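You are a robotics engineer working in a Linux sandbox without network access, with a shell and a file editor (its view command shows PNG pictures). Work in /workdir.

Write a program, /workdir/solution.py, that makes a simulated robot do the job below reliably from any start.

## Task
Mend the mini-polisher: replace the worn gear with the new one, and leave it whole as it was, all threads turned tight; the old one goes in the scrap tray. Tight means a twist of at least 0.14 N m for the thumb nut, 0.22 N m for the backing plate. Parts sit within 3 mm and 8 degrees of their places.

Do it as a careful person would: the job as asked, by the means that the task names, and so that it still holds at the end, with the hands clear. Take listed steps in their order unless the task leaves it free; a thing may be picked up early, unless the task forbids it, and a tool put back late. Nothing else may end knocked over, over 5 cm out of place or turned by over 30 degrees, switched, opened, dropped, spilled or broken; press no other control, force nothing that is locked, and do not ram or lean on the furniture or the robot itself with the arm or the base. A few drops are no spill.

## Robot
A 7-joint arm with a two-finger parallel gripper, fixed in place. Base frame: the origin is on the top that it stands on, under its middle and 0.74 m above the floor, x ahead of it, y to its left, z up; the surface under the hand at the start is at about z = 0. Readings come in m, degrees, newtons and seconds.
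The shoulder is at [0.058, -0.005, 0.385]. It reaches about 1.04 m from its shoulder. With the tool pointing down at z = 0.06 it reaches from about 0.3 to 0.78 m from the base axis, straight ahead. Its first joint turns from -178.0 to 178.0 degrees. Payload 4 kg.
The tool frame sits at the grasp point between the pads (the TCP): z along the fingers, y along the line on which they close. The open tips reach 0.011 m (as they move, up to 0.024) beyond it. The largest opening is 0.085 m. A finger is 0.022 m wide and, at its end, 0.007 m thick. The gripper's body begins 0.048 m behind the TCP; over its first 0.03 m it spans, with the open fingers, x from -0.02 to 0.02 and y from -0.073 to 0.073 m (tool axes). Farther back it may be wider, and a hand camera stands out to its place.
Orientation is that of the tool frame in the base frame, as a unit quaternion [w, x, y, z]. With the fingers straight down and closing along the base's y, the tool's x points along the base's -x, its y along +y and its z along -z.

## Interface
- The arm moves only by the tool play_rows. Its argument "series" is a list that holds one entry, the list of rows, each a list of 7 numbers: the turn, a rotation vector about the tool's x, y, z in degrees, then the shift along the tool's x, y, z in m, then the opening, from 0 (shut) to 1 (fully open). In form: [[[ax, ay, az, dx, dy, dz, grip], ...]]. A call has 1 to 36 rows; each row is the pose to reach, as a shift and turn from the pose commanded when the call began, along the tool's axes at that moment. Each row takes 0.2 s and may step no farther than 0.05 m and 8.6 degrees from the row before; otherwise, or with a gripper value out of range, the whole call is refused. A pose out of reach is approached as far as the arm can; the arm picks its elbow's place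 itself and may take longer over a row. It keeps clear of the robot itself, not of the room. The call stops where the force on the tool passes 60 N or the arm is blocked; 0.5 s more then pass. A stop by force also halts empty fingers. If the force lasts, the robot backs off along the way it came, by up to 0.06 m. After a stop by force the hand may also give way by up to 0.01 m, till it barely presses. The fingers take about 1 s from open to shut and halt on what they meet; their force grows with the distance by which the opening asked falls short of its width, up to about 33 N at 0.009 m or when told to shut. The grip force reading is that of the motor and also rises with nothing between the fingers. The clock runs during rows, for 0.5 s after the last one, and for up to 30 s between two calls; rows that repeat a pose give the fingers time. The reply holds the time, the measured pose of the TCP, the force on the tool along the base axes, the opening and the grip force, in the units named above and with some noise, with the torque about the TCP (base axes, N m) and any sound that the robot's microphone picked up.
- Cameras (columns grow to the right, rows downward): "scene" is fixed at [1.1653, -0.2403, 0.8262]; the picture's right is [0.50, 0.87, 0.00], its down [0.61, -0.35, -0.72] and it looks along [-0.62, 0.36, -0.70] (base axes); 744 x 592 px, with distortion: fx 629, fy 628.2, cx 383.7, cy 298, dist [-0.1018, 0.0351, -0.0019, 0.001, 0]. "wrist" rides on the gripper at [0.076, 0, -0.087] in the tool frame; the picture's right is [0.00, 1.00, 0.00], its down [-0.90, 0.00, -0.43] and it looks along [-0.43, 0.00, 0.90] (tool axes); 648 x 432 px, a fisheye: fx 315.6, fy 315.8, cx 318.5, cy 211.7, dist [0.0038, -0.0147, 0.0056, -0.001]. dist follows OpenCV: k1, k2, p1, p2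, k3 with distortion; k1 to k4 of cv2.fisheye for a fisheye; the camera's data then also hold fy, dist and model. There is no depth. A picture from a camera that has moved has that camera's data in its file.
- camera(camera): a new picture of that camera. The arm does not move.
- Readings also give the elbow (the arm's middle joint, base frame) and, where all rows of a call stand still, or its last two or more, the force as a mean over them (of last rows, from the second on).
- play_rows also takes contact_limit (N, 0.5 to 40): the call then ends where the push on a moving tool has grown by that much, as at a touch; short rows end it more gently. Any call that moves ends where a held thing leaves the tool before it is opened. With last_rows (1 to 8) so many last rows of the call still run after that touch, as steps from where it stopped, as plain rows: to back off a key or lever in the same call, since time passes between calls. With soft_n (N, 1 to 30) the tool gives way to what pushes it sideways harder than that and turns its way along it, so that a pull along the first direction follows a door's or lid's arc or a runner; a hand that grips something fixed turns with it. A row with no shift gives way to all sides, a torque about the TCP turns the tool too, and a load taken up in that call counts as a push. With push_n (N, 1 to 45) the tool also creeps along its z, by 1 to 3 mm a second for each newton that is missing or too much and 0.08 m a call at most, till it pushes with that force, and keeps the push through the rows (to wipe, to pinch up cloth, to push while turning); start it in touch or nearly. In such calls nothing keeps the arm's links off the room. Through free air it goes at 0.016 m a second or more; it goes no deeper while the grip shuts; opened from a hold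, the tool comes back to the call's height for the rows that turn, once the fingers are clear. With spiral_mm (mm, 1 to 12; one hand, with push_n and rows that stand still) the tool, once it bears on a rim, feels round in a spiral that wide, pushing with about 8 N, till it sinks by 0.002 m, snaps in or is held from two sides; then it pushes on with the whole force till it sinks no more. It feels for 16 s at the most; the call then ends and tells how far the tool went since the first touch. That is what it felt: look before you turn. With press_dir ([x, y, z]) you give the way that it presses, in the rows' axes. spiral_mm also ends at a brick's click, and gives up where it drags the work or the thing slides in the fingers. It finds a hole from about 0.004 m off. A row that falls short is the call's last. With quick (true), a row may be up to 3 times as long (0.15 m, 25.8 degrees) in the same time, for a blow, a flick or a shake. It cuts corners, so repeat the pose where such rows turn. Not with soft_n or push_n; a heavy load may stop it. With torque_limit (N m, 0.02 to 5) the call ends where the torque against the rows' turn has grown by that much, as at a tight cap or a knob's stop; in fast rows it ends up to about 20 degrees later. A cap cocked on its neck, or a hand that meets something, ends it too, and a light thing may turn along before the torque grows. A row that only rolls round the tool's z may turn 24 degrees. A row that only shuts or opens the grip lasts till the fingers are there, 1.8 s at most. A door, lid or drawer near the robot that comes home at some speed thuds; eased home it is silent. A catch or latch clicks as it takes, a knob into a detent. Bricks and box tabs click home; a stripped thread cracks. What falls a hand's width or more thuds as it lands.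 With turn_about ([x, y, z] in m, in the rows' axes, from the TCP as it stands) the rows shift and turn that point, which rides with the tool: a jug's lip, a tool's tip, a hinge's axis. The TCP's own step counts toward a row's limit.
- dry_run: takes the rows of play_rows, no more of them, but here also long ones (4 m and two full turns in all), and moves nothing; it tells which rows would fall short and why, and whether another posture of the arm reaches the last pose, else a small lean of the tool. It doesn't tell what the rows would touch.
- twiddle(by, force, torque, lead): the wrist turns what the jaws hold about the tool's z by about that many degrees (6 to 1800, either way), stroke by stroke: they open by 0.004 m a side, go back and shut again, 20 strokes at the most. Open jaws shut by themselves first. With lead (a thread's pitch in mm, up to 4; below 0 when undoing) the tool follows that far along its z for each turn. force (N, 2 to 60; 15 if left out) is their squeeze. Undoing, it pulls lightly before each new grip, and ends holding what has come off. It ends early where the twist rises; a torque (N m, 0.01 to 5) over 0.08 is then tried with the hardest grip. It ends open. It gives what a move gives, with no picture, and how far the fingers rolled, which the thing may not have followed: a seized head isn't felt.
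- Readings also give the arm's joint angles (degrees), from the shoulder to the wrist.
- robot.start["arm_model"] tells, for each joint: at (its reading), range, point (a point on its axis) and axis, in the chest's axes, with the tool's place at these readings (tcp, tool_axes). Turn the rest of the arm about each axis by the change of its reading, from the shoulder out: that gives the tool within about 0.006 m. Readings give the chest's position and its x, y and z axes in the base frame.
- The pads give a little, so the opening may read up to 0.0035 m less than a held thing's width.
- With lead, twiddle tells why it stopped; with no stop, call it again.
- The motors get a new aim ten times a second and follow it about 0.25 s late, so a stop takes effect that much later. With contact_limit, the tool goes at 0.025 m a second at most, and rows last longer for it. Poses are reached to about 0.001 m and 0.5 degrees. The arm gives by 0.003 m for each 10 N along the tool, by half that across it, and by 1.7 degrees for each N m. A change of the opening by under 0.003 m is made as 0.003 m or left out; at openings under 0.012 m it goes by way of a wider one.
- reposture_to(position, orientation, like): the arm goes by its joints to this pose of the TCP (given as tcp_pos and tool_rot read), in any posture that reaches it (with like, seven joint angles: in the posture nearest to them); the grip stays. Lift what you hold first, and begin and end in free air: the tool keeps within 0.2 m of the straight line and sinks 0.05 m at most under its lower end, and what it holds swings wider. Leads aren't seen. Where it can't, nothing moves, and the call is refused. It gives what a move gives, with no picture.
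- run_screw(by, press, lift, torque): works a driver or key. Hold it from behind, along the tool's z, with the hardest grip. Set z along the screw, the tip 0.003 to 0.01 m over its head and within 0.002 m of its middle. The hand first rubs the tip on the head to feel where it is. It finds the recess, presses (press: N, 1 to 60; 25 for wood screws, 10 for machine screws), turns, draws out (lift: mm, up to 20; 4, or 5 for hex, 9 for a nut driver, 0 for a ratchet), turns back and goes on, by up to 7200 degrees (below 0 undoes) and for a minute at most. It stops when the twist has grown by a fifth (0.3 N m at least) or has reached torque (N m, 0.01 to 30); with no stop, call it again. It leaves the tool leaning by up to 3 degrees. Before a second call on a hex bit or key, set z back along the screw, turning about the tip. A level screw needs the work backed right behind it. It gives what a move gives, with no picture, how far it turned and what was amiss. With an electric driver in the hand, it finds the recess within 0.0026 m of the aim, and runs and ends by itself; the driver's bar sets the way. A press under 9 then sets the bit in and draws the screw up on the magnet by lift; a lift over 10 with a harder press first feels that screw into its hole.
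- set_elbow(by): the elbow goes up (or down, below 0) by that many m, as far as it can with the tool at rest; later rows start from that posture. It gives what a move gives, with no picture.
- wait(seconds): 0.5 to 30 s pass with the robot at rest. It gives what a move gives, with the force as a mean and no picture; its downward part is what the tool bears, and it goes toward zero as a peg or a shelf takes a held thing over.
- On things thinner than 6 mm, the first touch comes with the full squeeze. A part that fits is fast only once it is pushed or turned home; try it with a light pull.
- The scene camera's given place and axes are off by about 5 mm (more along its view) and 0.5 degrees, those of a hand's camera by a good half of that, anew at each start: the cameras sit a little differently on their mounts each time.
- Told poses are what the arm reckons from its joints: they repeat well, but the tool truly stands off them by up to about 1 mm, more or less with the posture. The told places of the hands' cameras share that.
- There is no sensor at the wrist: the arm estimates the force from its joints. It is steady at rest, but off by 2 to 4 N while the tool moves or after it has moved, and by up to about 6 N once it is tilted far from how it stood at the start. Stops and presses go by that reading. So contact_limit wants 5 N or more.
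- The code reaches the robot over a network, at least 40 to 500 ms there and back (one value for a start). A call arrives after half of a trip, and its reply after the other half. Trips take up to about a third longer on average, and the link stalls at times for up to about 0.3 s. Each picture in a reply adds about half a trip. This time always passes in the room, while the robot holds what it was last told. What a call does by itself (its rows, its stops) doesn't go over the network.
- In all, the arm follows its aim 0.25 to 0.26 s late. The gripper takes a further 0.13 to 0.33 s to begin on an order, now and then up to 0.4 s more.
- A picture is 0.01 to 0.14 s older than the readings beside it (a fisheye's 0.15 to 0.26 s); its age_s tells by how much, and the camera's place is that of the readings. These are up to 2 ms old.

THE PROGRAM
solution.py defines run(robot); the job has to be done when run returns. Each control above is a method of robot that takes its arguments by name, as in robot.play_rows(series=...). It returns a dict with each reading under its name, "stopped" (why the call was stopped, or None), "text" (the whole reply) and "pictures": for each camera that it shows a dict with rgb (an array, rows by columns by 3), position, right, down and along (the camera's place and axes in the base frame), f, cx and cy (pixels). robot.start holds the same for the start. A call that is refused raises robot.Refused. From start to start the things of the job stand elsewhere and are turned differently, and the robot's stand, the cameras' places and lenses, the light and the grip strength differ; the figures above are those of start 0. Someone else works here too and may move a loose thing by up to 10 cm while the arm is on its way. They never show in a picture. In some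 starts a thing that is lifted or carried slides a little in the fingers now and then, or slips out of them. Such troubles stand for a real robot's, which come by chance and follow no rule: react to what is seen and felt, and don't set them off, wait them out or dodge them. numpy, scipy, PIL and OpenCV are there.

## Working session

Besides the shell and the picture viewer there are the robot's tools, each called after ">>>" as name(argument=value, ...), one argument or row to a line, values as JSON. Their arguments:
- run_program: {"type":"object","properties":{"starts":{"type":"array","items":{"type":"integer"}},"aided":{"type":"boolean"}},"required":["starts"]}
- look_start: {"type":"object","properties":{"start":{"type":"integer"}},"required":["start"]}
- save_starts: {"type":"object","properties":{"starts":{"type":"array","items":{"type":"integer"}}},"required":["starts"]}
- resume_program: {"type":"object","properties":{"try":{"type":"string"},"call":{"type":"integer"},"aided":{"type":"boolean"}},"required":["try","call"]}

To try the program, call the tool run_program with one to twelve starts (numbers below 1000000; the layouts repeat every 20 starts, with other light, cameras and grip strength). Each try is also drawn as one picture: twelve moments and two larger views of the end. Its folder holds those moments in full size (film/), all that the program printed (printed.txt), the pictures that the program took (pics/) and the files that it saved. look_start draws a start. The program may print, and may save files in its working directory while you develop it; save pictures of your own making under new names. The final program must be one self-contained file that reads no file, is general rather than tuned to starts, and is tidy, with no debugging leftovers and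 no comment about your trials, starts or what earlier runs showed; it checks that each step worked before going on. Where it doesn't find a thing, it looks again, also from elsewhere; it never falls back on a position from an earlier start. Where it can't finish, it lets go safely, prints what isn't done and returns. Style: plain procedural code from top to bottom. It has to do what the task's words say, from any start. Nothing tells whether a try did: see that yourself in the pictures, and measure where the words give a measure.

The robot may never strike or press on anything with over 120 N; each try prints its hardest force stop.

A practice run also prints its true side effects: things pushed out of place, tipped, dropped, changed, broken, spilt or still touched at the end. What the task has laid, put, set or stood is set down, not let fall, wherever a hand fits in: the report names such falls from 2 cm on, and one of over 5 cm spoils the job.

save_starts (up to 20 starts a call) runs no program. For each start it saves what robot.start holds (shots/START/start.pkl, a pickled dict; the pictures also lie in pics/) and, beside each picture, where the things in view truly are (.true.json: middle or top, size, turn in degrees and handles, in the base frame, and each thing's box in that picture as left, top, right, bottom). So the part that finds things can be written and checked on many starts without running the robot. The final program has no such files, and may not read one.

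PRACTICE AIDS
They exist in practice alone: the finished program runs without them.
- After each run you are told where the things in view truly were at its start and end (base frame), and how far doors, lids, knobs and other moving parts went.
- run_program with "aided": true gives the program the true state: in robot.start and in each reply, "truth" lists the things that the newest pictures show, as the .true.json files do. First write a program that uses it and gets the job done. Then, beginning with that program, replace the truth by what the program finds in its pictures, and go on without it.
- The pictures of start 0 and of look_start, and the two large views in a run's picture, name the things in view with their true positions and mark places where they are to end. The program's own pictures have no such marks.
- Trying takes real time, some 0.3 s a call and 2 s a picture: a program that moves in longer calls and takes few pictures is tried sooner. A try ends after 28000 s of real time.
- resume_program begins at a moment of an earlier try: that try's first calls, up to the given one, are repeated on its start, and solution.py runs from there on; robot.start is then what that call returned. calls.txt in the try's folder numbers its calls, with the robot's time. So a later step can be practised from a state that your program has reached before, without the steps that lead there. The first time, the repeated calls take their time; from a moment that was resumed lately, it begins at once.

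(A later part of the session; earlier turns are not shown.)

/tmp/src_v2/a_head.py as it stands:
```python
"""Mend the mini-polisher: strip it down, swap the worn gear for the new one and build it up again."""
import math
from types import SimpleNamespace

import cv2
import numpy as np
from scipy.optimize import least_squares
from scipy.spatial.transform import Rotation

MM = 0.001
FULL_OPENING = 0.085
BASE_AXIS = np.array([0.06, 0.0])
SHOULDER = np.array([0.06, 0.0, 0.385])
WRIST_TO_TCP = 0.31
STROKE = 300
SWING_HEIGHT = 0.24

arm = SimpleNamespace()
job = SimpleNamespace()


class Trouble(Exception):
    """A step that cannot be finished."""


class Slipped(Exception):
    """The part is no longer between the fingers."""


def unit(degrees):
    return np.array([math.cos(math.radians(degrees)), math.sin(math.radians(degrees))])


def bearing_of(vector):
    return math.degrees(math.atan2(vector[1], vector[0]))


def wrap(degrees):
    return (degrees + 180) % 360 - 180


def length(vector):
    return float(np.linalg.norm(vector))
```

View /tmp/a.png

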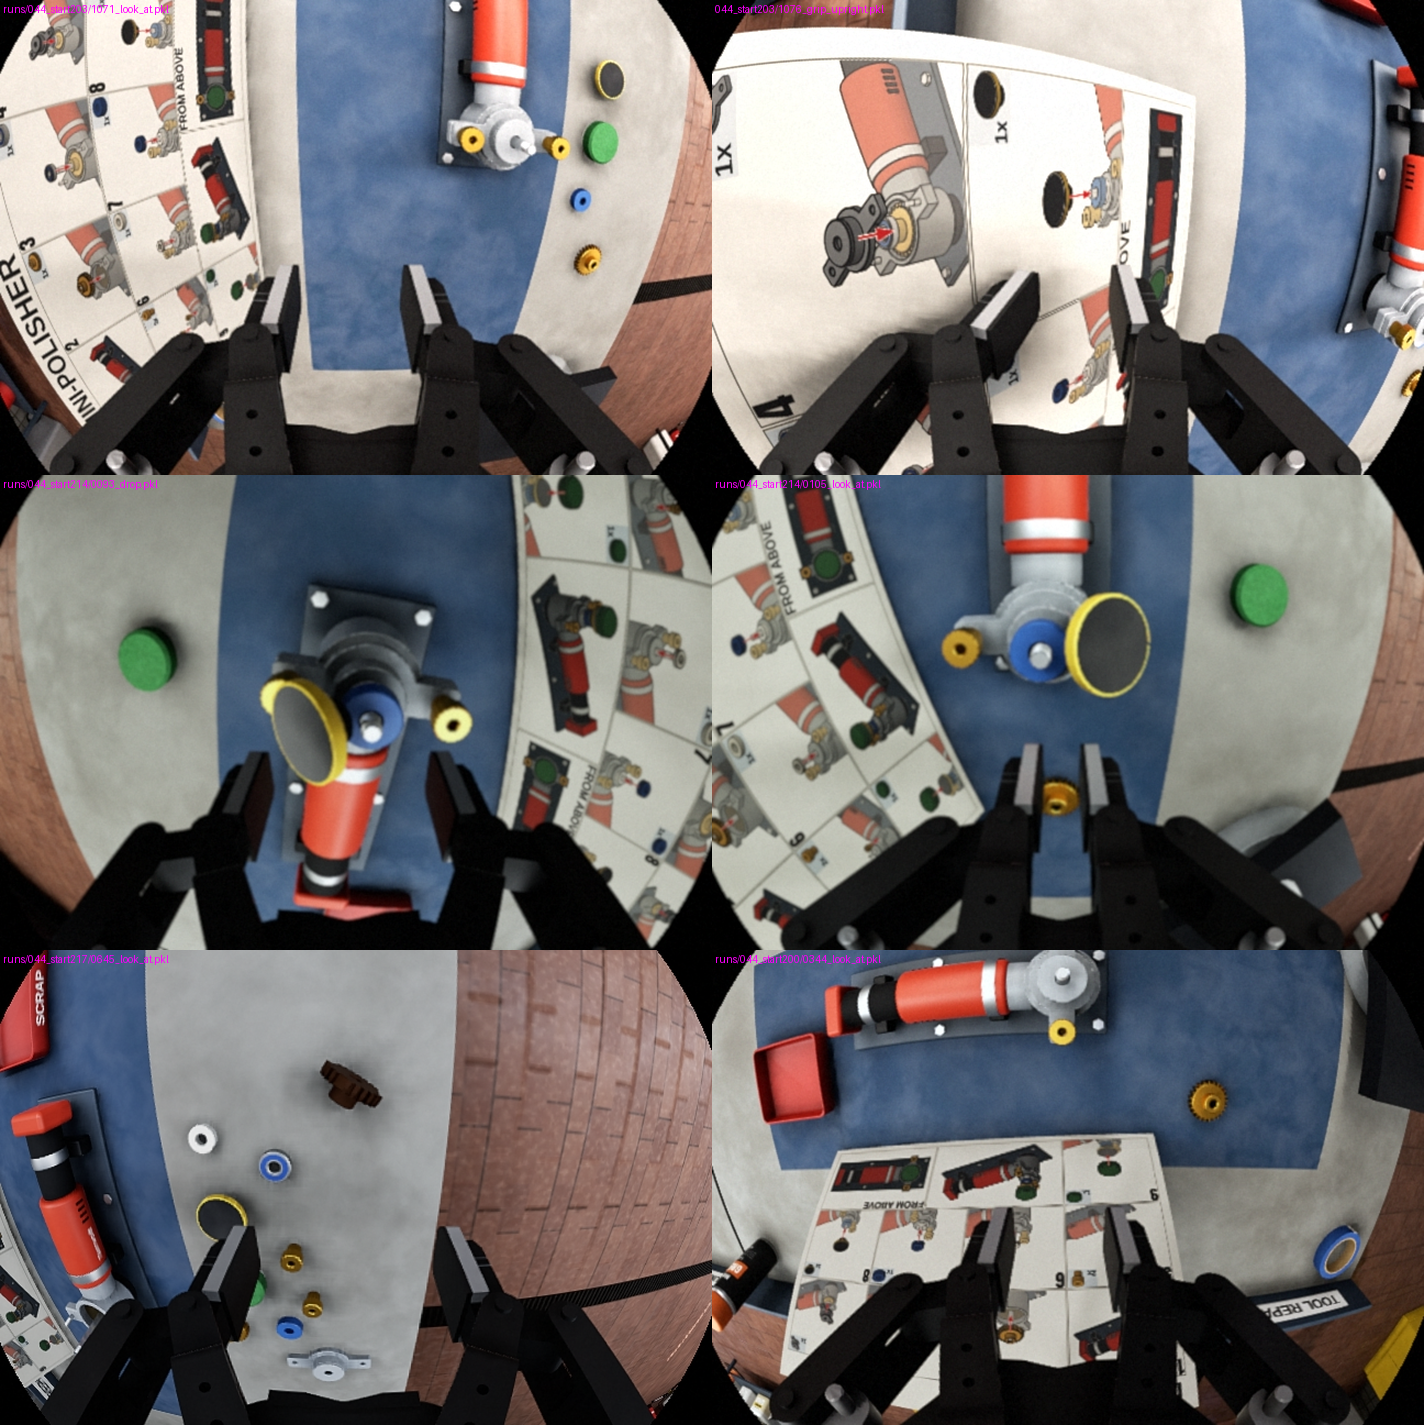

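View /tmp/b.png

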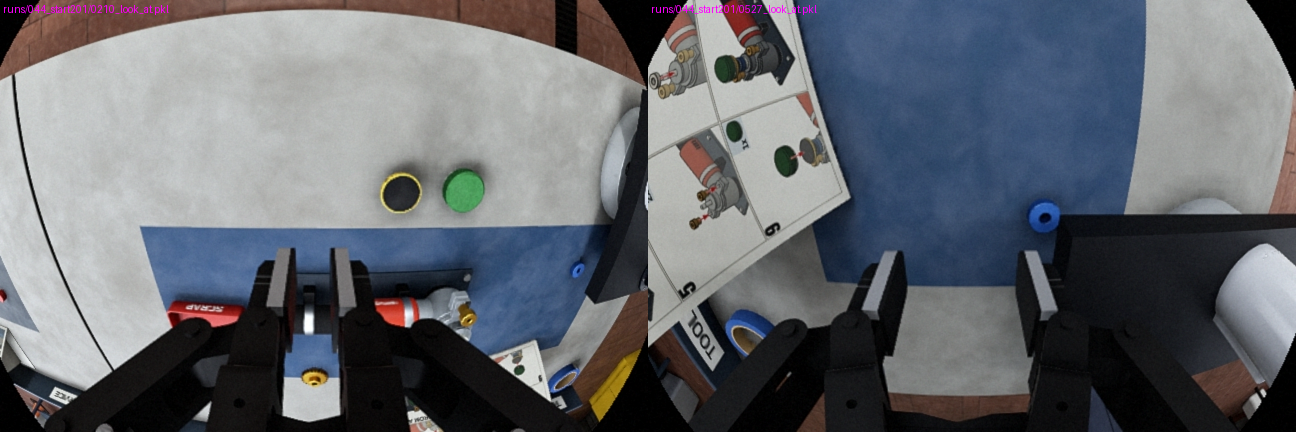

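```bash
cd /workdir && grep -A26 "===== take off the foam" runs/044_start208/log.txt | cut -c1-210; grep -h -A2 "jaws<grip<take_off\|jaws<grip<grip_up" runs/03[78]*/log.txt | grep -A2 "left the" | grep "jaws<grip" | cut -c1-140
```

```text
===== take off the foam pad
#38 roll<travel<grip_on_post t 64.0 p [0.5797, 0.0501, 0.2802] a 0.1 F [-1.4, -1.3, -0.1] Tz 0.1 w 0.0851 gf 0.0 J [1, -8, -10] 
#39 move<travel<grip_on_post t 67.3 p [0.3408, 0.2903, 0.2026] a 0.0 F [-1.6, -2.1, -0.8] Tz 0.08 w 0.0703 gf 0.0 J [40, -9, -52] 
#40 move<grip_on_post<take_off t 68.5 p [0.3406, 0.2901, 0.1928] a 0.0 F [0.0, -1.8, 1.0] Tz 0.06 w 0.0703 gf 0.1 J [40, -8, -53] 
#41 move<descend<grip_on_post t 70.6 p [0.3412, 0.2897, 0.1687] a 0.0 F [0.0, -3.0, -0.9] Tz 0.18 w 0.0703 gf 0.0 J [40, -8, -53] 
#42 jaws<grip<grip_on_post t 72.8 p [0.3413, 0.2897, 0.1685] a -0.1 F [-0.5, -2.03, 1.47] Tz 0.2 w 0.0426 gf 0.1 J [40, -8, -53] 
#43 jaws<pluck<take_off t 74.9 p [0.3413, 0.29, 0.1687] a -0.0 F [-0.69, -0.76, 0.52] Tz 0.16 w 0.0532 gf 1.0 J [41, -7, -53] 
#44 move<travel<pluck t 76.7 p [0.3411, 0.2898, 0.2048] a -0.0 F [-0.6, -3.6, -0.1] Tz 0.09 w 0.0532 gf 0.5 J [40, -8, -52] 
#45 roll<travel<pluck t 78.8 p [0.3411, 0.2906, 0.2037] a -90.3 F [-2.4, -2.1, -0.1] Tz 0.04 w 0.0532 gf 0.9 J [85, 60, -93] 
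#46 move<travel<pluck t 81.1 p [0.3399, 0.2899, 0.2048] a -90.3 F [-2.0, -2.2, -1.3] Tz 0.06 w 0.0851 gf 0.1 J [85, 60, -93] 
#47 move<descend<pluck t 84.0 p [0.34, 0.29, 0.1658] a -90.3 F [-0.1, -0.7, -0.2] Tz 0.09 w 0.0851 gf 0.1 J [82, 55, -89] 
PLUCK foam pad 0.1425
#48 jaws<grip<pluck t 85.9 p [0.3413, 0.2898, 0.1684] a -90.4 F [-0.43, -2.34, 2.5] Tz 0.03 w 0.0422 gf 4.0 J [82, 55, -90] 
#49 move<pluck<take_off t 89.1 p [0.3402, 0.2902, 0.2267] a -90.3 F [0.7, -1.0, -0.7] Tz 0.09 w 0.0422 gf 2.6 J [86, 61, -96] 
park foam pad [0.3716 0.1115] 0.03
#50 move<travel<set_down t 91.0 p [0.3711, 0.1108, 0.2007] a -90.4 F [-0.4, -1.0, -0.4] Tz 0.0 w 0.0422 gf 2.6 J [61, 59, -65] 
#51 move<set_down<park t 92.6 p [0.3708, 0.1109, 0.0735] a -90.4 F [-0.5, 1.0, 0.9] Tz 0.21 w 0.0422 gf 3.3 J [44, 34, -39] 
#52 move<descend<set_down t 97.2 p [0.3713, 0.111, 0.0261] a -90.4 F [-1.2, -1.7, 0.4] Tz 0.32 w 0.0422 gf 2.7 J [40, 28, -23] stopped in row 19: the force on the tool changed by as much as was asked; the comma
#53 jaws<let_go<set_down t 99.0 p [0.3713, 0.111, 0.0261] a -90.4 F [-1.21, -1.72, 0.43] Tz 0.32 w 0.0768 gf 0.2 J [40, 28, -23] 
#54 move<set_down<park t 100.0 p [0.3711, 0.1112, 0.067] a -90.4 F [0.4, -1.5, -1.4] Tz 0.13 w 0.0768 gf 0.0 J [48, 40, -34] 
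#55 move<travel<look_at t 102.1 p [0.3708, 0.1109, 0.2798] a -90.0 F [-1.4, -3.2, -1.1] Tz 0.12 w 0.0768 gf 0.0 J [75, 75, -74] 
#56 move<travel<look_at t 104.2 p [0.58, 0.0493, 0.2801] a -89.8 F [-1.0, -1.2, -2.1] Tz 0.07 w 0.0768 gf 0.0 J [37, 60, -64] 
#58 PIC 0058_look_at wrist
===== take off the backing plate
#59 move<travel<grip_on_post t 109.4 p [0.3406, 0.29, 0.1818] a -103.8 F [-0.4, -2.0, 0.2] Tz -0.15 w 0.0608 gf 0.2 J [87, 64, -100] 
#60 move<grip_on_post<take_off t 111.2 p [0.3397, 0.2908, 0.1697] a -103.8 F [0.1, -2.3, -1.2] Tz 0.14 w 0.0608 gf 0.1 J [86, 62, -99] 
#61 move<descend<grip_on_post t 113.1 p [0.3399, 0.2908, 0.1531] a -103.8 F [-1.6, -2.0, -1.5] Tz 0.14 w 0.0608 gf 0.0 J [85, 60, -97] 
#40 jaws<grip<take_off t 60.7 p [0.1903, -0.4897, 0.1693] a -89.8 F [1.33, 0.41, 2.23] Tz 0.15 w 0.041 gf 4.5 J [-73, 4, -12] stopped in row
#623 jaws<grip<grip_upright t 1254.5 p [0.0103, -0.379, 0.0266] a -75.0 F [0.06, 0.54, 2.68] Tz 0.25 w 0.046 gf 13.3 J [-97, 1, 27] stopped 
#40 jaws<grip<take_off t 60.8 p [0.14, -0.4403, 0.1682] a -90.0 F [0.38, -1.35, 2.41] Tz -0.04 w 0.0525 gf 5.2 J [-77, 4, -6] stopped in row
#396 jaws<grip<grip_upright t 527.9 p [-0.0381, -0.328, 0.0265] a -74.9 F [-1.0, -1.12, 0.07] Tz -0.12 w 0.0508 gf 15.5 J [-107, 0, 27] stop
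#651 jaws<grip<grip_upright t 1332.3 p [0.4908, -0.0405, 0.026] a 0.1 F [-0.39, 1.48, 1.73] Tz 0.2 w 0.0498 gf 15.1 J [-4, 2, 11] stopped in
#42 jaws<grip<take_off t 59.3 p [0.4907, 0.0902, 0.1693] a 0.1 F [0.42, 0.35, 2.71] Tz 0.16 w 0.0497 gf 16.4 J [1, -16, -25] stopped in row 
#641 jaws<grip<grip_upright t 1376.5 p [0.3926, 0.1091, 0.0266] a 0.0 F [0.03, 1.09, 1.3] Tz -0.32 w 0.05 gf 15.3 J [19, 1, -6] stopped in r
#913 jaws<grip<grip_upright t 1634.5 p [0.3911, 0.1106, 0.0271] a 0.1 F [0.45, 0.45, 3.01] Tz 0.21 w 0.0524 gf 5.4 J [19, 1, -6] stopped in 
```

```bash
cd /workdir; ls; wc -l src/*.py; cat src/a_head.py src/a_parts.py src/b_cam.py
```

```text
dev
pics
runs
shots
solution.py
src
start0
truth_list.txt
   48 src/a_head.py
   61 src/a_parts.py
  111 src/b_cam.py
  151 src/c_see.py
  104 src/c_slie.py
  198 src/d_arm.py
   36 src/dbg.py
  118 src/e_plan.py
  253 src/f_hand.py
  121 src/f_right.py
  277 src/g_work.py
   86 src/h_run.py
 1564 total
"""Mend the mini-polisher: strip it down, swap the worn gear for the new one and build it up again."""
import itertools
import math
from contextlib import suppress
from types import SimpleNamespace

import cv2
import numpy as np
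from scipy.optimize import least_squares
from scipy.spatial.transform import Rotation

MM = 0.001
FULL_OPENING = 0.085
BASE_AXIS = np.array([0.06, 0.0])
SHOULDER = np.array([0.06, 0.0, 0.385])
WRIST_TO_TCP = 0.31
STROKE = 300
SWING_HEIGHT = 0.24
UNFIT = 100.0

arm = SimpleNamespace()
job = SimpleNamespace()


class Trouble(Exception):
    """A step that cannot be finished."""


class Slipped(Exception):
    """The part is no longer between the fingers."""


def unit(degrees):
    return np.array([math.cos(math.radians(degrees)), math.sin(math.radians(degrees))])


def bearing_of(vector):
    return math.degrees(math.atan2(vector[1], vector[0]))


def wrap(degrees):
    return (degrees + 180) % 360 - 180


def length(vector):
    return float(np.linalg.norm(vector))


def layer(size, low, high, tint=None, offset=0):
    """A round or oblong slice of a part, in mm: the rims of its two faces, and its colour (None for a hole)."""
    if isinstance(size, tuple):
        outline = np.array([[1, 1], [-1, 1], [-1, -1], [1, -1]]) * size
    else:
        outline = np.array([size * unit(angle) for angle in range(0, 360, 15)])
    rims = [np.column_stack([outline + [0, offset], np.full(len(outline), z)]) for z in (low, high)]
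    return SimpleNamespace(rims=np.array(rims) * MM, middle=(low + high) / 2 * MM, tint=tint)


def bore(radius, low, high, offset=0):
    return [layer(radius, z, z, offset=offset) for z in (low - 0.1, high + 0.1)]


def part_model(name, width, span, height, seat, grasp, edges, face, layers, rests, waist,
               stud=0, pitch=0.0, thread=0.0, twist=0.0, push_fit=False, squeeze=0.0):
    """A part, in mm. It is gripped across `width`, with the fingertips `grasp` above its foot, and its foot belongs at
    the height `seat`, on the spindle or on a stud. From above it shows circular `edges` and a coloured ring (`face`).
    Once fallen, it comes to lie at one of the tilts in `rests` and is gripped by its `waist` (width, height)."""
    return SimpleNamespace(name=name, width=width * MM, span=span * MM, height=height * MM, seat=seat * MM,
                           grasp=grasp * MM, edges=[r * MM for r in edges],
                           face=(face[0] * MM, face[1] * MM, face[2]), layers=layers, rests=rests,
                           waist=(waist[0] * MM, waist[1] * MM), stud=stud,
                           pitch=pitch * MM, thread=thread * MM, twist=twist, push_fit=push_fit, squeeze=squeeze * MM)


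PAD = part_model('foam pad', 56, 56, 22, 142.5, 4, [27.5], (0, 24, 'green'),
                 [layer(26, 0, 2, 'pale'), layer(28, 2, 22, 'green')], (0, 90, 180), (56, 12), squeeze=42)
PLATE = part_model('backing plate', 50, 50, 23, 119, 13, [22.8, 24.8], (0, 20, 'dark'),
                   [layer(4, -0.1, -0.1), layer(11, 0, 13, 'dark'), layer(25, 13, 22.5, 'brass'),
                    layer(23, 22.5, 23, 'dark')], (0, 48, 180), (50, 18), pitch=1.5, thread=5, twist=0.45)
COLLAR = part_model('dust collar', 32, 32, 12, 107, 1.5, [6, 15.6], (7.5, 14, 'blue'),
                    [layer(16, 0, 12, 'blue'), *bore(6, 0, 12)], (0, 90), (32, 6))
SEAL = part_model('grease seal', 27, 27, 8, 99, 1.2, [5.2, 13.2], (6.5, 12, 'pale'),
                  [layer(13.5, 0, 8, 'pale'), *bore(5.2, 0, 8)], (0, 90), (27, 4), push_fit=True)
RIGHT_NUT, LEFT_NUT = (part_model(name, 22, 22, 26, 83, 15, [3.45, 10.4], (4.5, 9.5, 'brass'),
                                  [layer(7.5, 0, 14, 'brass'), layer(11, 14, 26, 'brass'), *bore(3.4, 0, 26)],
                                  (0, 83, 180), (22, 20), stud=side, pitch=1, thread=6, twist=0.24)
                       for name, side in (('right thumb nut', -1), ('left thumb nut', 1)))
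COVER = part_model('gear cover', 42, 113, 24, 75, 12, [6, 20.6], (8, 19, 'pale'),
                   [layer(16, -0.1, -0.1), layer((11, 56.5), 0, 8, 'pale'), layer(29, 0, 8, 'pale'),
                    layer(21, 8, 24, 'pale'), layer(6, 24.1, 24.1), *bore(4, 0, 8, 46), *bore(4, 0, 8, -46)],
                   (0, 180), (58, 4))
BEARING = part_model('ball bearing', 30, 30, 9, 85, 1.2, [5, 7.8, 12.5, 14.6], (8.5, 11.8, 'blue'),
                     [layer(15, 0.2, 8.8, 'pale'), *(layer(12.5, z, z, 'blue') for z in (0.1, 8.9)),
                      *(layer(7.8, z, z, 'pale') for z in (0, 9)), *bore(5, 0, 9)], (0, 90), (30, 4.5), push_fit=True)
WORN_GEAR, NEW_GEAR = (part_model(name, 22, 51, 22, 63, 13, [5.5, 10.5], (6.5, 20, tint),
                                  [layer(24.5, 0, 9, tint), layer(10.5, 9, 22, tint), *bore(5.5, 0, 22)],
                                  (0, 136, 180), (49, 4.5))
                       for name, tint in (('worn gear', 'brown'), ('new gear', 'brass')))
TAKING_APART = [PAD, PLATE, COLLAR, SEAL, RIGHT_NUT, LEFT_NUT, COVER, BEARING, WORN_GEAR]
PUTTING_TOGETHER = [NEW_GEAR, BEARING, COVER, LEFT_NUT, RIGHT_NUT, SEAL, COLLAR, PLATE, PAD]
ALL_PARTS = TAKING_APART + [NEW_GEAR]

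SPINDLE_TOP, STUD_TOP, STUD_OFFSET, EAR_HEIGHT = 0.131, 0.095, 0.046, 0.008
TRAY_AREA, TRAY_RIM, TRAY_FLOOR = 0.13 * 0.11, 0.03, 0.004
# The polisher as blocks: from, to (toward its tail), half width, height.
POLISHER_BLOCKS = [(-0.06, 0.25, 0.05, 0.01), (-0.035, 0.27, 0.035, 0.095), (-0.012, 0.012, 0.058, 0.11),
                   (-0.028, 0.028, 0.028, 0.165)]


# ---------------------------------------------------------------- cameras

def camera_pose(picture, mount=None):
    """Place and axes of the camera; those of the wrist camera are corrected by its measured mounting error."""
    place = np.array(picture['position'], float)
    axes = np.column_stack([picture['right'], picture['down'], picture['along']])
    if picture['model'] != 'fisheye':
        return place, axes
    mount = job.mount if mount is None else mount
    return place + axes @ mount[:3], axes @ Rotation.from_rotvec(mount[3:]).as_matrix()


def project(picture, points, mount=None):
    """Pixels of points that are given in the base frame."""
    place, axes = camera_pose(picture, mount)
    x, y, z = np.moveaxis((np.asarray(points, float) - place) @ axes, -1, 0)
    k = picture['dist']
    if picture['model'] == 'fisheye':
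        off_axis = np.hypot(x, y)
        angle = np.arctan2(off_axis, z)
        scale = angle * np.polyval([k[3], k[2], k[1], k[0], 1], angle ** 2) / np.maximum(off_axis, 1e-9)
        u, v = scale * x, scale * y
    else:
        x, y = x / np.maximum(z, 1e-3), y / np.maximum(z, 1e-3)
        r2 = np.minimum(x * x + y * y, 2.0)
        scale = np.polyval([k[4], k[1], k[0], 1], r2)
        u = x * scale + 2 * k[2] * x * y + k[3] * (r2 + 2 * x * x)
        v = y * scale + 2 * k[3] * x * y + k[2] * (r2 + 2 * y * y)
    return np.stack([picture['f'] * u + picture['cx'], picture['fy'] * v + picture['cy']], -1)


def sample(image, pixels):
    """Image values at a two-dimensional array of pixels; zero outside the image."""
    pixels = pixels.astype(np.float32)
    return cv2.remap(image, pixels[..., 0], pixels[..., 1], cv2.INTER_LINEAR)


def plan_view(picture, centre, height, half, cell):
    """The picture redrawn as a map of the level plane at that height, and the x, y of each of its cells."""
    steps = np.arange(-round(half / cell), round(half / cell) + 1) * cell
    places = np.stack(np.meshgrid(centre[0] + steps, centre[1] + steps), -1)
    points = np.dstack([places, np.full(places.shape[:2], height)])
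    return sample(picture['rgb'].astype(np.float32), project(picture, points)), places


def ramp(value, low, high):
    return np.clip((value - low) / (high - low), 0, 1)


def colour(image, name):
    """How surely each pixel has the named colour, from 0 to 1."""
    r, g, b = np.moveaxis(np.asarray(image, np.float32) + 6, -1, 0)
    if name == 'green':
        return ramp(g / np.maximum(r, b), 1.12, 1.3)
    if name == 'red':
        return ramp(r / np.maximum(g, b), 1.55, 1.9) * ramp(r, 70, 110)
    if name == 'brass':
        glare = 0.25 * ramp(g, 215, 250)
        return ramp(np.minimum(r, 1.15 * g) / b + glare, 1.2, 1.45) * ramp(g / r, 0.52, 0.62) * ramp(r, 45, 80)
    if name == 'blue':
        return ramp(b / r, 1.3, 1.6)
    if name == 'brown':
        return ramp(r / np.maximum(g, b), 1.15, 1.35) * ramp(g / r, 0.8, 0.7) * ramp(g, 110, 80)
    if name == 'dark':
        return ramp(np.maximum(np.maximum(r, g), b), 130, 95)
    if name == 'pale':
        dimmest = np.minimum(np.minimum(r, g), b)
        return ramp(np.maximum(np.maximum(r, g), b) / dimmest, 1.45, 1.25) * ramp(dimmest, 70, 110)
    raise ValueError(name)


def disc(radius, inner=-1.0):
    """A kernel that averages over a disc or ring; the radii are in cells."""
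    steps = np.arange(-math.ceil(radius), math.ceil(radius) + 1)
    distance = np.hypot(*np.meshgrid(steps, steps))
    kernel = np.clip(radius + 0.5 - distance, 0, 1) * np.clip(distance - inner + 0.5, 0, 1)
    return (kernel / kernel.sum()).astype(np.float32)


def peaks(score, count, spacing):
    """The indices of the highest separate peaks of a map."""
    score, found = score.copy(), []
    for _ in range(count):
        row, column = np.unravel_index(np.argmax(score), score.shape)
        found.append((row, column))
        cv2.circle(score, (int(column), int(row)), int(spacing), -1e3, -1)
    return found


def spot_polisher(picture):
    """Rough place of the spindle and heading of the tail: a green pad with a red body leading away from it."""
    cell = 3 * MM
    view, places = plan_view(picture, BASE_AXIS, 0.16, 0.95, cell)
    green = colour(view, 'green')
    score = cv2.filter2D(green, -1, disc(0.027 / cell)) - cv2.filter2D(green, -1, disc(0.062 / cell, 0.046 / cell))
    score = cv2.GaussianBlur(score, (0, 0), 1.5)
    red = colour(picture['rgb'], 'red')
    headings = np.arange(-180, 180, 2.0)
    along, across = (a.ravel() for a in np.meshgrid(np.linspace(0.08, 0.16, 9), np.linspace(-0.03, 0.03, 7)))
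    best = (0.25, None)
    for peak in peaks(score, 4, 0.05 / cell):
        body = [places[peak] + np.outer(along, unit(h)) + np.outer(across, unit(h + 90)) for h in headings]
        body = np.dstack([body, np.full((len(headings), len(along)), 0.06)])
        redness = sample(red, project(picture, body)).mean(1)
        redness = sum(np.roll(redness, shift) for shift in range(-3, 4)) / 7
        merit = score[peak] * redness.max()
        if merit > best[0] and score[peak] > 0.6:
            best = (merit, (places[peak], headings[redness.argmax()]))
    return best[1]
```

```bash
cd /workdir; cat src/f_hand.py
```

```text
# ---------------------------------------------------------------- holding, picking up and setting down

def take_hold(part, foot, upright_lean=0.0, doubt=0.0):
    """Note how the part sits in the hand: where its foot is, the lean of the tool at which it stands upright, and
    how much lower it may hang if it was gripped askew."""
    job.hold = SimpleNamespace(part=part, foot=(foot - tcp()) @ arm.axes * [1, 0, 1], doubt=doubt, lean=upright_lean,
                               ears=job.ears - arm.heading)


def end_hold():
    """Note that the part is no longer carried; the cover's ears go on pointing as they last did in the hand."""
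    if job.hold.part is COVER:
        job.ears = arm.heading + job.hold.ears
    job.hold = None


def let_go():
    opening = max(job.hold.part.width, arm.reply['grip_width']) + (20 if job.hold.doubt else 10) * MM
    end_hold()
    jaws(opening)


def tcp_for(foot, heading):
    """Where the TCP must be for the held part to stand upright with its foot there."""
    return np.asarray(foot) - tool_axes(heading, job.hold.lean) @ job.hold.foot


def see_in_hand():
    """How the held part seems to sit: its shift in the tool's x and y, and that of the cover's ear; None if unseen."""
    picture, part = look(), job.hold.part
    axes = axes_of(arm.reply['tool_rot'])
    foot = tcp() + axes @ job.hold.foot
    found = find_upright(picture, part, foot[:2], 0.006, foot[2], by_colour=False)
    truth(part.name[-6:])  # DBG
    log('in hand', part.name, 'hold', job.hold.foot * 1000, [(np.round((f.place - foot[:2]) @ axes[:2, :2] * 1000, 2).tolist(), round(f.score, 2), round(f.agreed, 2)) for f in found])  # DBG
    if not found:
        return None
    ear = 0.0
    if part is COVER:
        ears = find_ears(picture, found[0].place, foot[2], arm.heading)
        log('ears', ears, bearing_of(axes[:, 0]))  # DBG
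        if ears is None:
            return None
        ear = math.radians(wrap(ears - bearing_of(axes[:, 0]))) * STUD_OFFSET
    return np.array([*(found[0].place - foot[:2]) @ axes[:2, :2], ear])


def is_taken(place, part):
    """Tells whether some part other than this one is known to be at that place."""
    return any(length(place - other) < 0.016 for name, other in job.places.items() if name != part.name)


def spot_part(picture, part, near, within):
    """Where a picture shows the part upright on the bench, and not another one or a look-alike; None if it does not."""
    look_alikes = [other for other in ALL_PARTS if other.face != part.face and 2 * other.span > part.span]
    found = find_upright(picture, part, near, within)
    truth(part.name[-6:])  # DBG
    log('spot', part.name, [(np.round(f.place, 4).tolist(), round(f.score, 2), round(f.agreed, 2)) for f in found])  # DBG
    for seen in found:
        if seen.score < 0.45 or is_taken(seen.place, part):
            continue
        rivals = [rival.score + rival.agreed
                  for other in look_alikes for rival in find_upright(picture, other, seen.place, 0.01)]
        log('rivals', np.array(rivals))  # DBG
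        seen.ears = find_ears(picture, seen.place, 0.0, job.ears) if part is COVER else 0.0
        if seen.score + seen.agreed > max([0.9] + rivals) and seen.ears is not None:
            return seen
    return None


def fallen_places(picture, part, near, tried):
    """Places in a picture where the part may be lying, other than those already tried or taken by other parts."""
    places = []
    for pose in spot_fallen(picture, part, near, 0.2):
        place = pose.middle[:2]
        log('fallen?', part.name, pose.middle, round(tilt_of(pose.turn)), pose.score) if pose.score > 0.25 else 0  # DBG
        if (pose.score > 0.28 and polisher_gap([*place, 0.03]) > 0 and not is_taken(place, part)
                and all(length(place - other) > 0.018 for other in tried + places)):
            places.append(place)
    return places[:2]


def search(part):
    """Look for a part where it was last seen and then all around the polisher. Gives the sighting and its picture,
    or nothing if the part had fallen over and has been turned, so that it must be looked for anew."""
    around = [on_polisher(along, across * job.side) for along, across in
              ((0, 0.2), (-0.15, 0), (0, -0.15), (0.2, 0.2), (-0.2, 0.2), (0.25, -0.1), (-0.2, -0.15), (0.35, 0.1))]
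    last = job.places.get(part.name, job.spindle)
    around.sort(key=lambda place: length(place - last))
    tried = []
    for index, place in enumerate([last, last] + around):
        picture = look_at(place, job.heading + 90 * job.side * (index == 1), 0.3 if index else 0.2)
        seen = spot_part(picture, part, place, 0.22 if index else 0.13)
        for lying in fallen_places(picture, part, place, tried) if index and not seen else []:
            picture = look_at(lying, height=0.2)
            seen = spot_part(picture, part, lying, 0.03)
            if seen:
                break
            if stand_up(part, lying):
                return None
            tried.append(lying)
        if seen:
            job.places[part.name] = seen.place
            return seen, picture
    raise Trouble(f'the {part.name} is nowhere to be seen')


def grasp_place(part, place, heading, lean):
    tips = np.array([*place, part.grasp + 0.011 * abs(math.sin(math.radians(lean)))])
    return tips - tip_reach(part.squeeze or part.width) * tool_axes(heading, lean)[:, 2]


def plan_grasp(part, seen, picture):
    """The heading and lean at which the hand best gets at a part on the bench, or None if it cannot."""
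    room = bench_room(picture, seen.place, 0.15)
    wish = seen.ears if part is COVER else outward(seen.place) + 120 if part.pitch else job.heading
    headings = [reachable_heading(wish + turn, seen.place) for turn in range(0, 360, 180 if part is COVER else 15)]

    def cost(pose):
        heading, lean = pose
        return (pose_cost(grasp_place(part, seen.place, heading, lean), heading, lean, part.width + 14 * MM, room)
                + 4 * (lean != 0) + abs(lean) / 10 + abs(wrap(heading - wish)) / 200)

    for heading, lean in sorted(((h, lean) for h in headings for lean in (0, 8, -8, 16, -16, 24, 32)), key=cost)[:30]:
        place = grasp_place(part, seen.place, heading, lean)
        route = [[*place[:2], 0.18, heading, lean], [*place, heading, lean]]
        if cost((heading, lean)) < UNFIT / 2 and can_follow(route):
            log('plan', part.name, heading, lean, cost((heading, lean)))  # DBG
            return heading, lean
    return None


def grip_upright(part, seen, picture):
    """Look again from close by at a part that stands on the bench, and grip it; tells whether it is in the hand."""
    plan = plan_grasp(part, seen, picture)
    if not plan:
        return False
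    heading, lean = plan
    hover = grasp_place(part, seen.place, heading, lean) + [0, 0, 0.04]
    travel(hover, heading, lean, part.width + 14 * MM)
    move(hover)
    close = spot_part(look(), part, seen.place, 0.012)
    if not close:
        return False
    job.places[part.name] = close.place
    if part is COVER:
        job.ears = close.ears
        heading += (close.ears - heading + 90) % 180 - 90
    place = grasp_place(part, close.place, heading, lean)
    move(place + [0, 0, part.height - part.grasp + 6 * MM], heading)
    if descend(place[2], beyond=0, step=4 * MM) > 4.5 * MM:
        return False
    if not grip(part, part.width):
        jaws(part.width + 14 * MM)
        return False
    take_hold(part, np.array([*close.place, 0.0]), lean)
    return True


def pick_up(part):
    """Find a part on the bench and grip it upright; where that fails, stand it on a free spot first."""
    for attempt in range(12):
        found = search(part)
        if found and grip_upright(part, *found):
            return
        if found and attempt:
            stand_up(part, job.places[part.name])
    raise Trouble(f'the {part.name} cannot be picked up')


def set_down(spot, ears):
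    """Stand the held part on the bench; it stays in the hand if the bench is not felt where it should be."""
    part, lean, doubt = job.hold.part, job.hold.lean, job.hold.doubt
    headings = ears - job.hold.ears + np.array([0, 180]) if part is COVER else arm.heading + np.arange(0, 360, 15)
    heading = min(reachable_heading(headings, spot), key=lambda h: abs(h - arm.heading) / 200
                  + UNFIT * (abs(h - outward(spot)) > STROKE / 2)
                  + pose_cost(tcp_for([*spot, 0], h), h, lean, part.width + 10 * MM))
    place = tcp_for([*spot, 0], heading)
    travel(place, heading, lean)
    move(place + [0, 0, 0.03 + doubt])
    if not -0.011 < descend(place[2], beyond=0.012, step=3 * MM) < 0.018 + doubt:
        return False
    let_go()
    job.places[part.name] = spot
    move(arm.place + [0, 0, 0.04])
    return True


def survey_parking(asides=(0.0,)):
    """Map the free room beside the polisher, where the arm reaches well; looks from aside see past a held part."""
    middle = min((on_polisher(along, 0.27 * job.side) for along in np.arange(-0.1, 0.35, 0.01)),
                 key=lambda place: abs(length(place - BASE_AXIS) - 0.52))
    pictures = [look_at(middle + aside * unit(job.heading), job.heading + 90 * job.side, 0.28) for aside in asides]
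    maps = [bench_room(picture, middle, 0.3) for picture in pictures]
    job.room = np.max([gaps for gaps, _ in maps], 0), maps[0][1]


def park():
    """Stand the held part on a free spot beside the polisher."""
    part = job.hold.part
    for attempt in range(4):
        spare, spot, ears = room_for(part, 0.03)
        log('park', part.name, spot, spare)  # DBG
        if (spare > 0.018 or attempt and spare > 0.008) and set_down(spot, ears):
            survey_parking()
            return
        survey_parking((-0.15, 0.0, 0.15))
    raise Trouble(f'there is no room to set down the {part.name}')


def lies_in_tray(part):
    picture = look()
    upright = find_upright(picture, part, job.tray, 0.045, TRAY_FLOOR)
    truth('worn')  # DBG
    log('in tray', [(np.round(f.place, 4).tolist(), round(f.score, 2), round(f.agreed, 2)) for f in upright])  # DBG
    return (any(seen.score > 0.45 for seen in upright)
            or any(pose.score > 0.28 for pose in spot_fallen(picture, part, job.tray, 0.0)))


def scrap():
    """Lay the held part in the scrap tray, leaning the hand as far as it takes to reach there."""
    part, doubt = job.hold.part, job.hold.doubt
    for attempt in range(6):
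        heading = outward(job.tray)
        spot = job.tray - 0.008 * unit(heading)

        def pose(lean):
            dip = part.span / 2 * abs(math.sin(math.radians(lean - job.hold.lean)))
            return np.array([*spot, TRAY_FLOOR + dip]) - tool_axes(heading, lean) @ job.hold.foot

        lean = next((lean for lean in range(0, 45, 2) if in_reach(pose(lean), tool_axes(heading, lean))), 45)
        travel(pose(lean)[:2] - 0.03 * unit(heading), heading, max(lean, 15))
        seen = find_tray(look())
        log('tray', seen, job.tray, lean)  # DBG
        if seen is None:
            seen = find_tray(look('scene'))
        if seen is None or length(seen - job.tray) > 0.01:
            job.tray = job.tray if seen is None else seen
            if seen is not None or attempt < 2:
                continue
        spot = (job.tray if seen is None else seen) - 0.008 * unit(heading)
        move(pose(lean) + [0, 0, 0.09], lean=lean)
        move(pose(lean) + [0, 0, TRAY_RIM + 0.008 + doubt])
        if -0.011 < descend(pose(lean)[2], beyond=0.012, step=3 * MM) < 0.015 + doubt:
            let_go()
            job.places[part.name] = spot
            move(arm.place + [0, 0, 0.09])
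            if not lies_in_tray(part):
                raise Slipped
            return
    raise Trouble(f'the {part.name} cannot be laid in the scrap tray')
```

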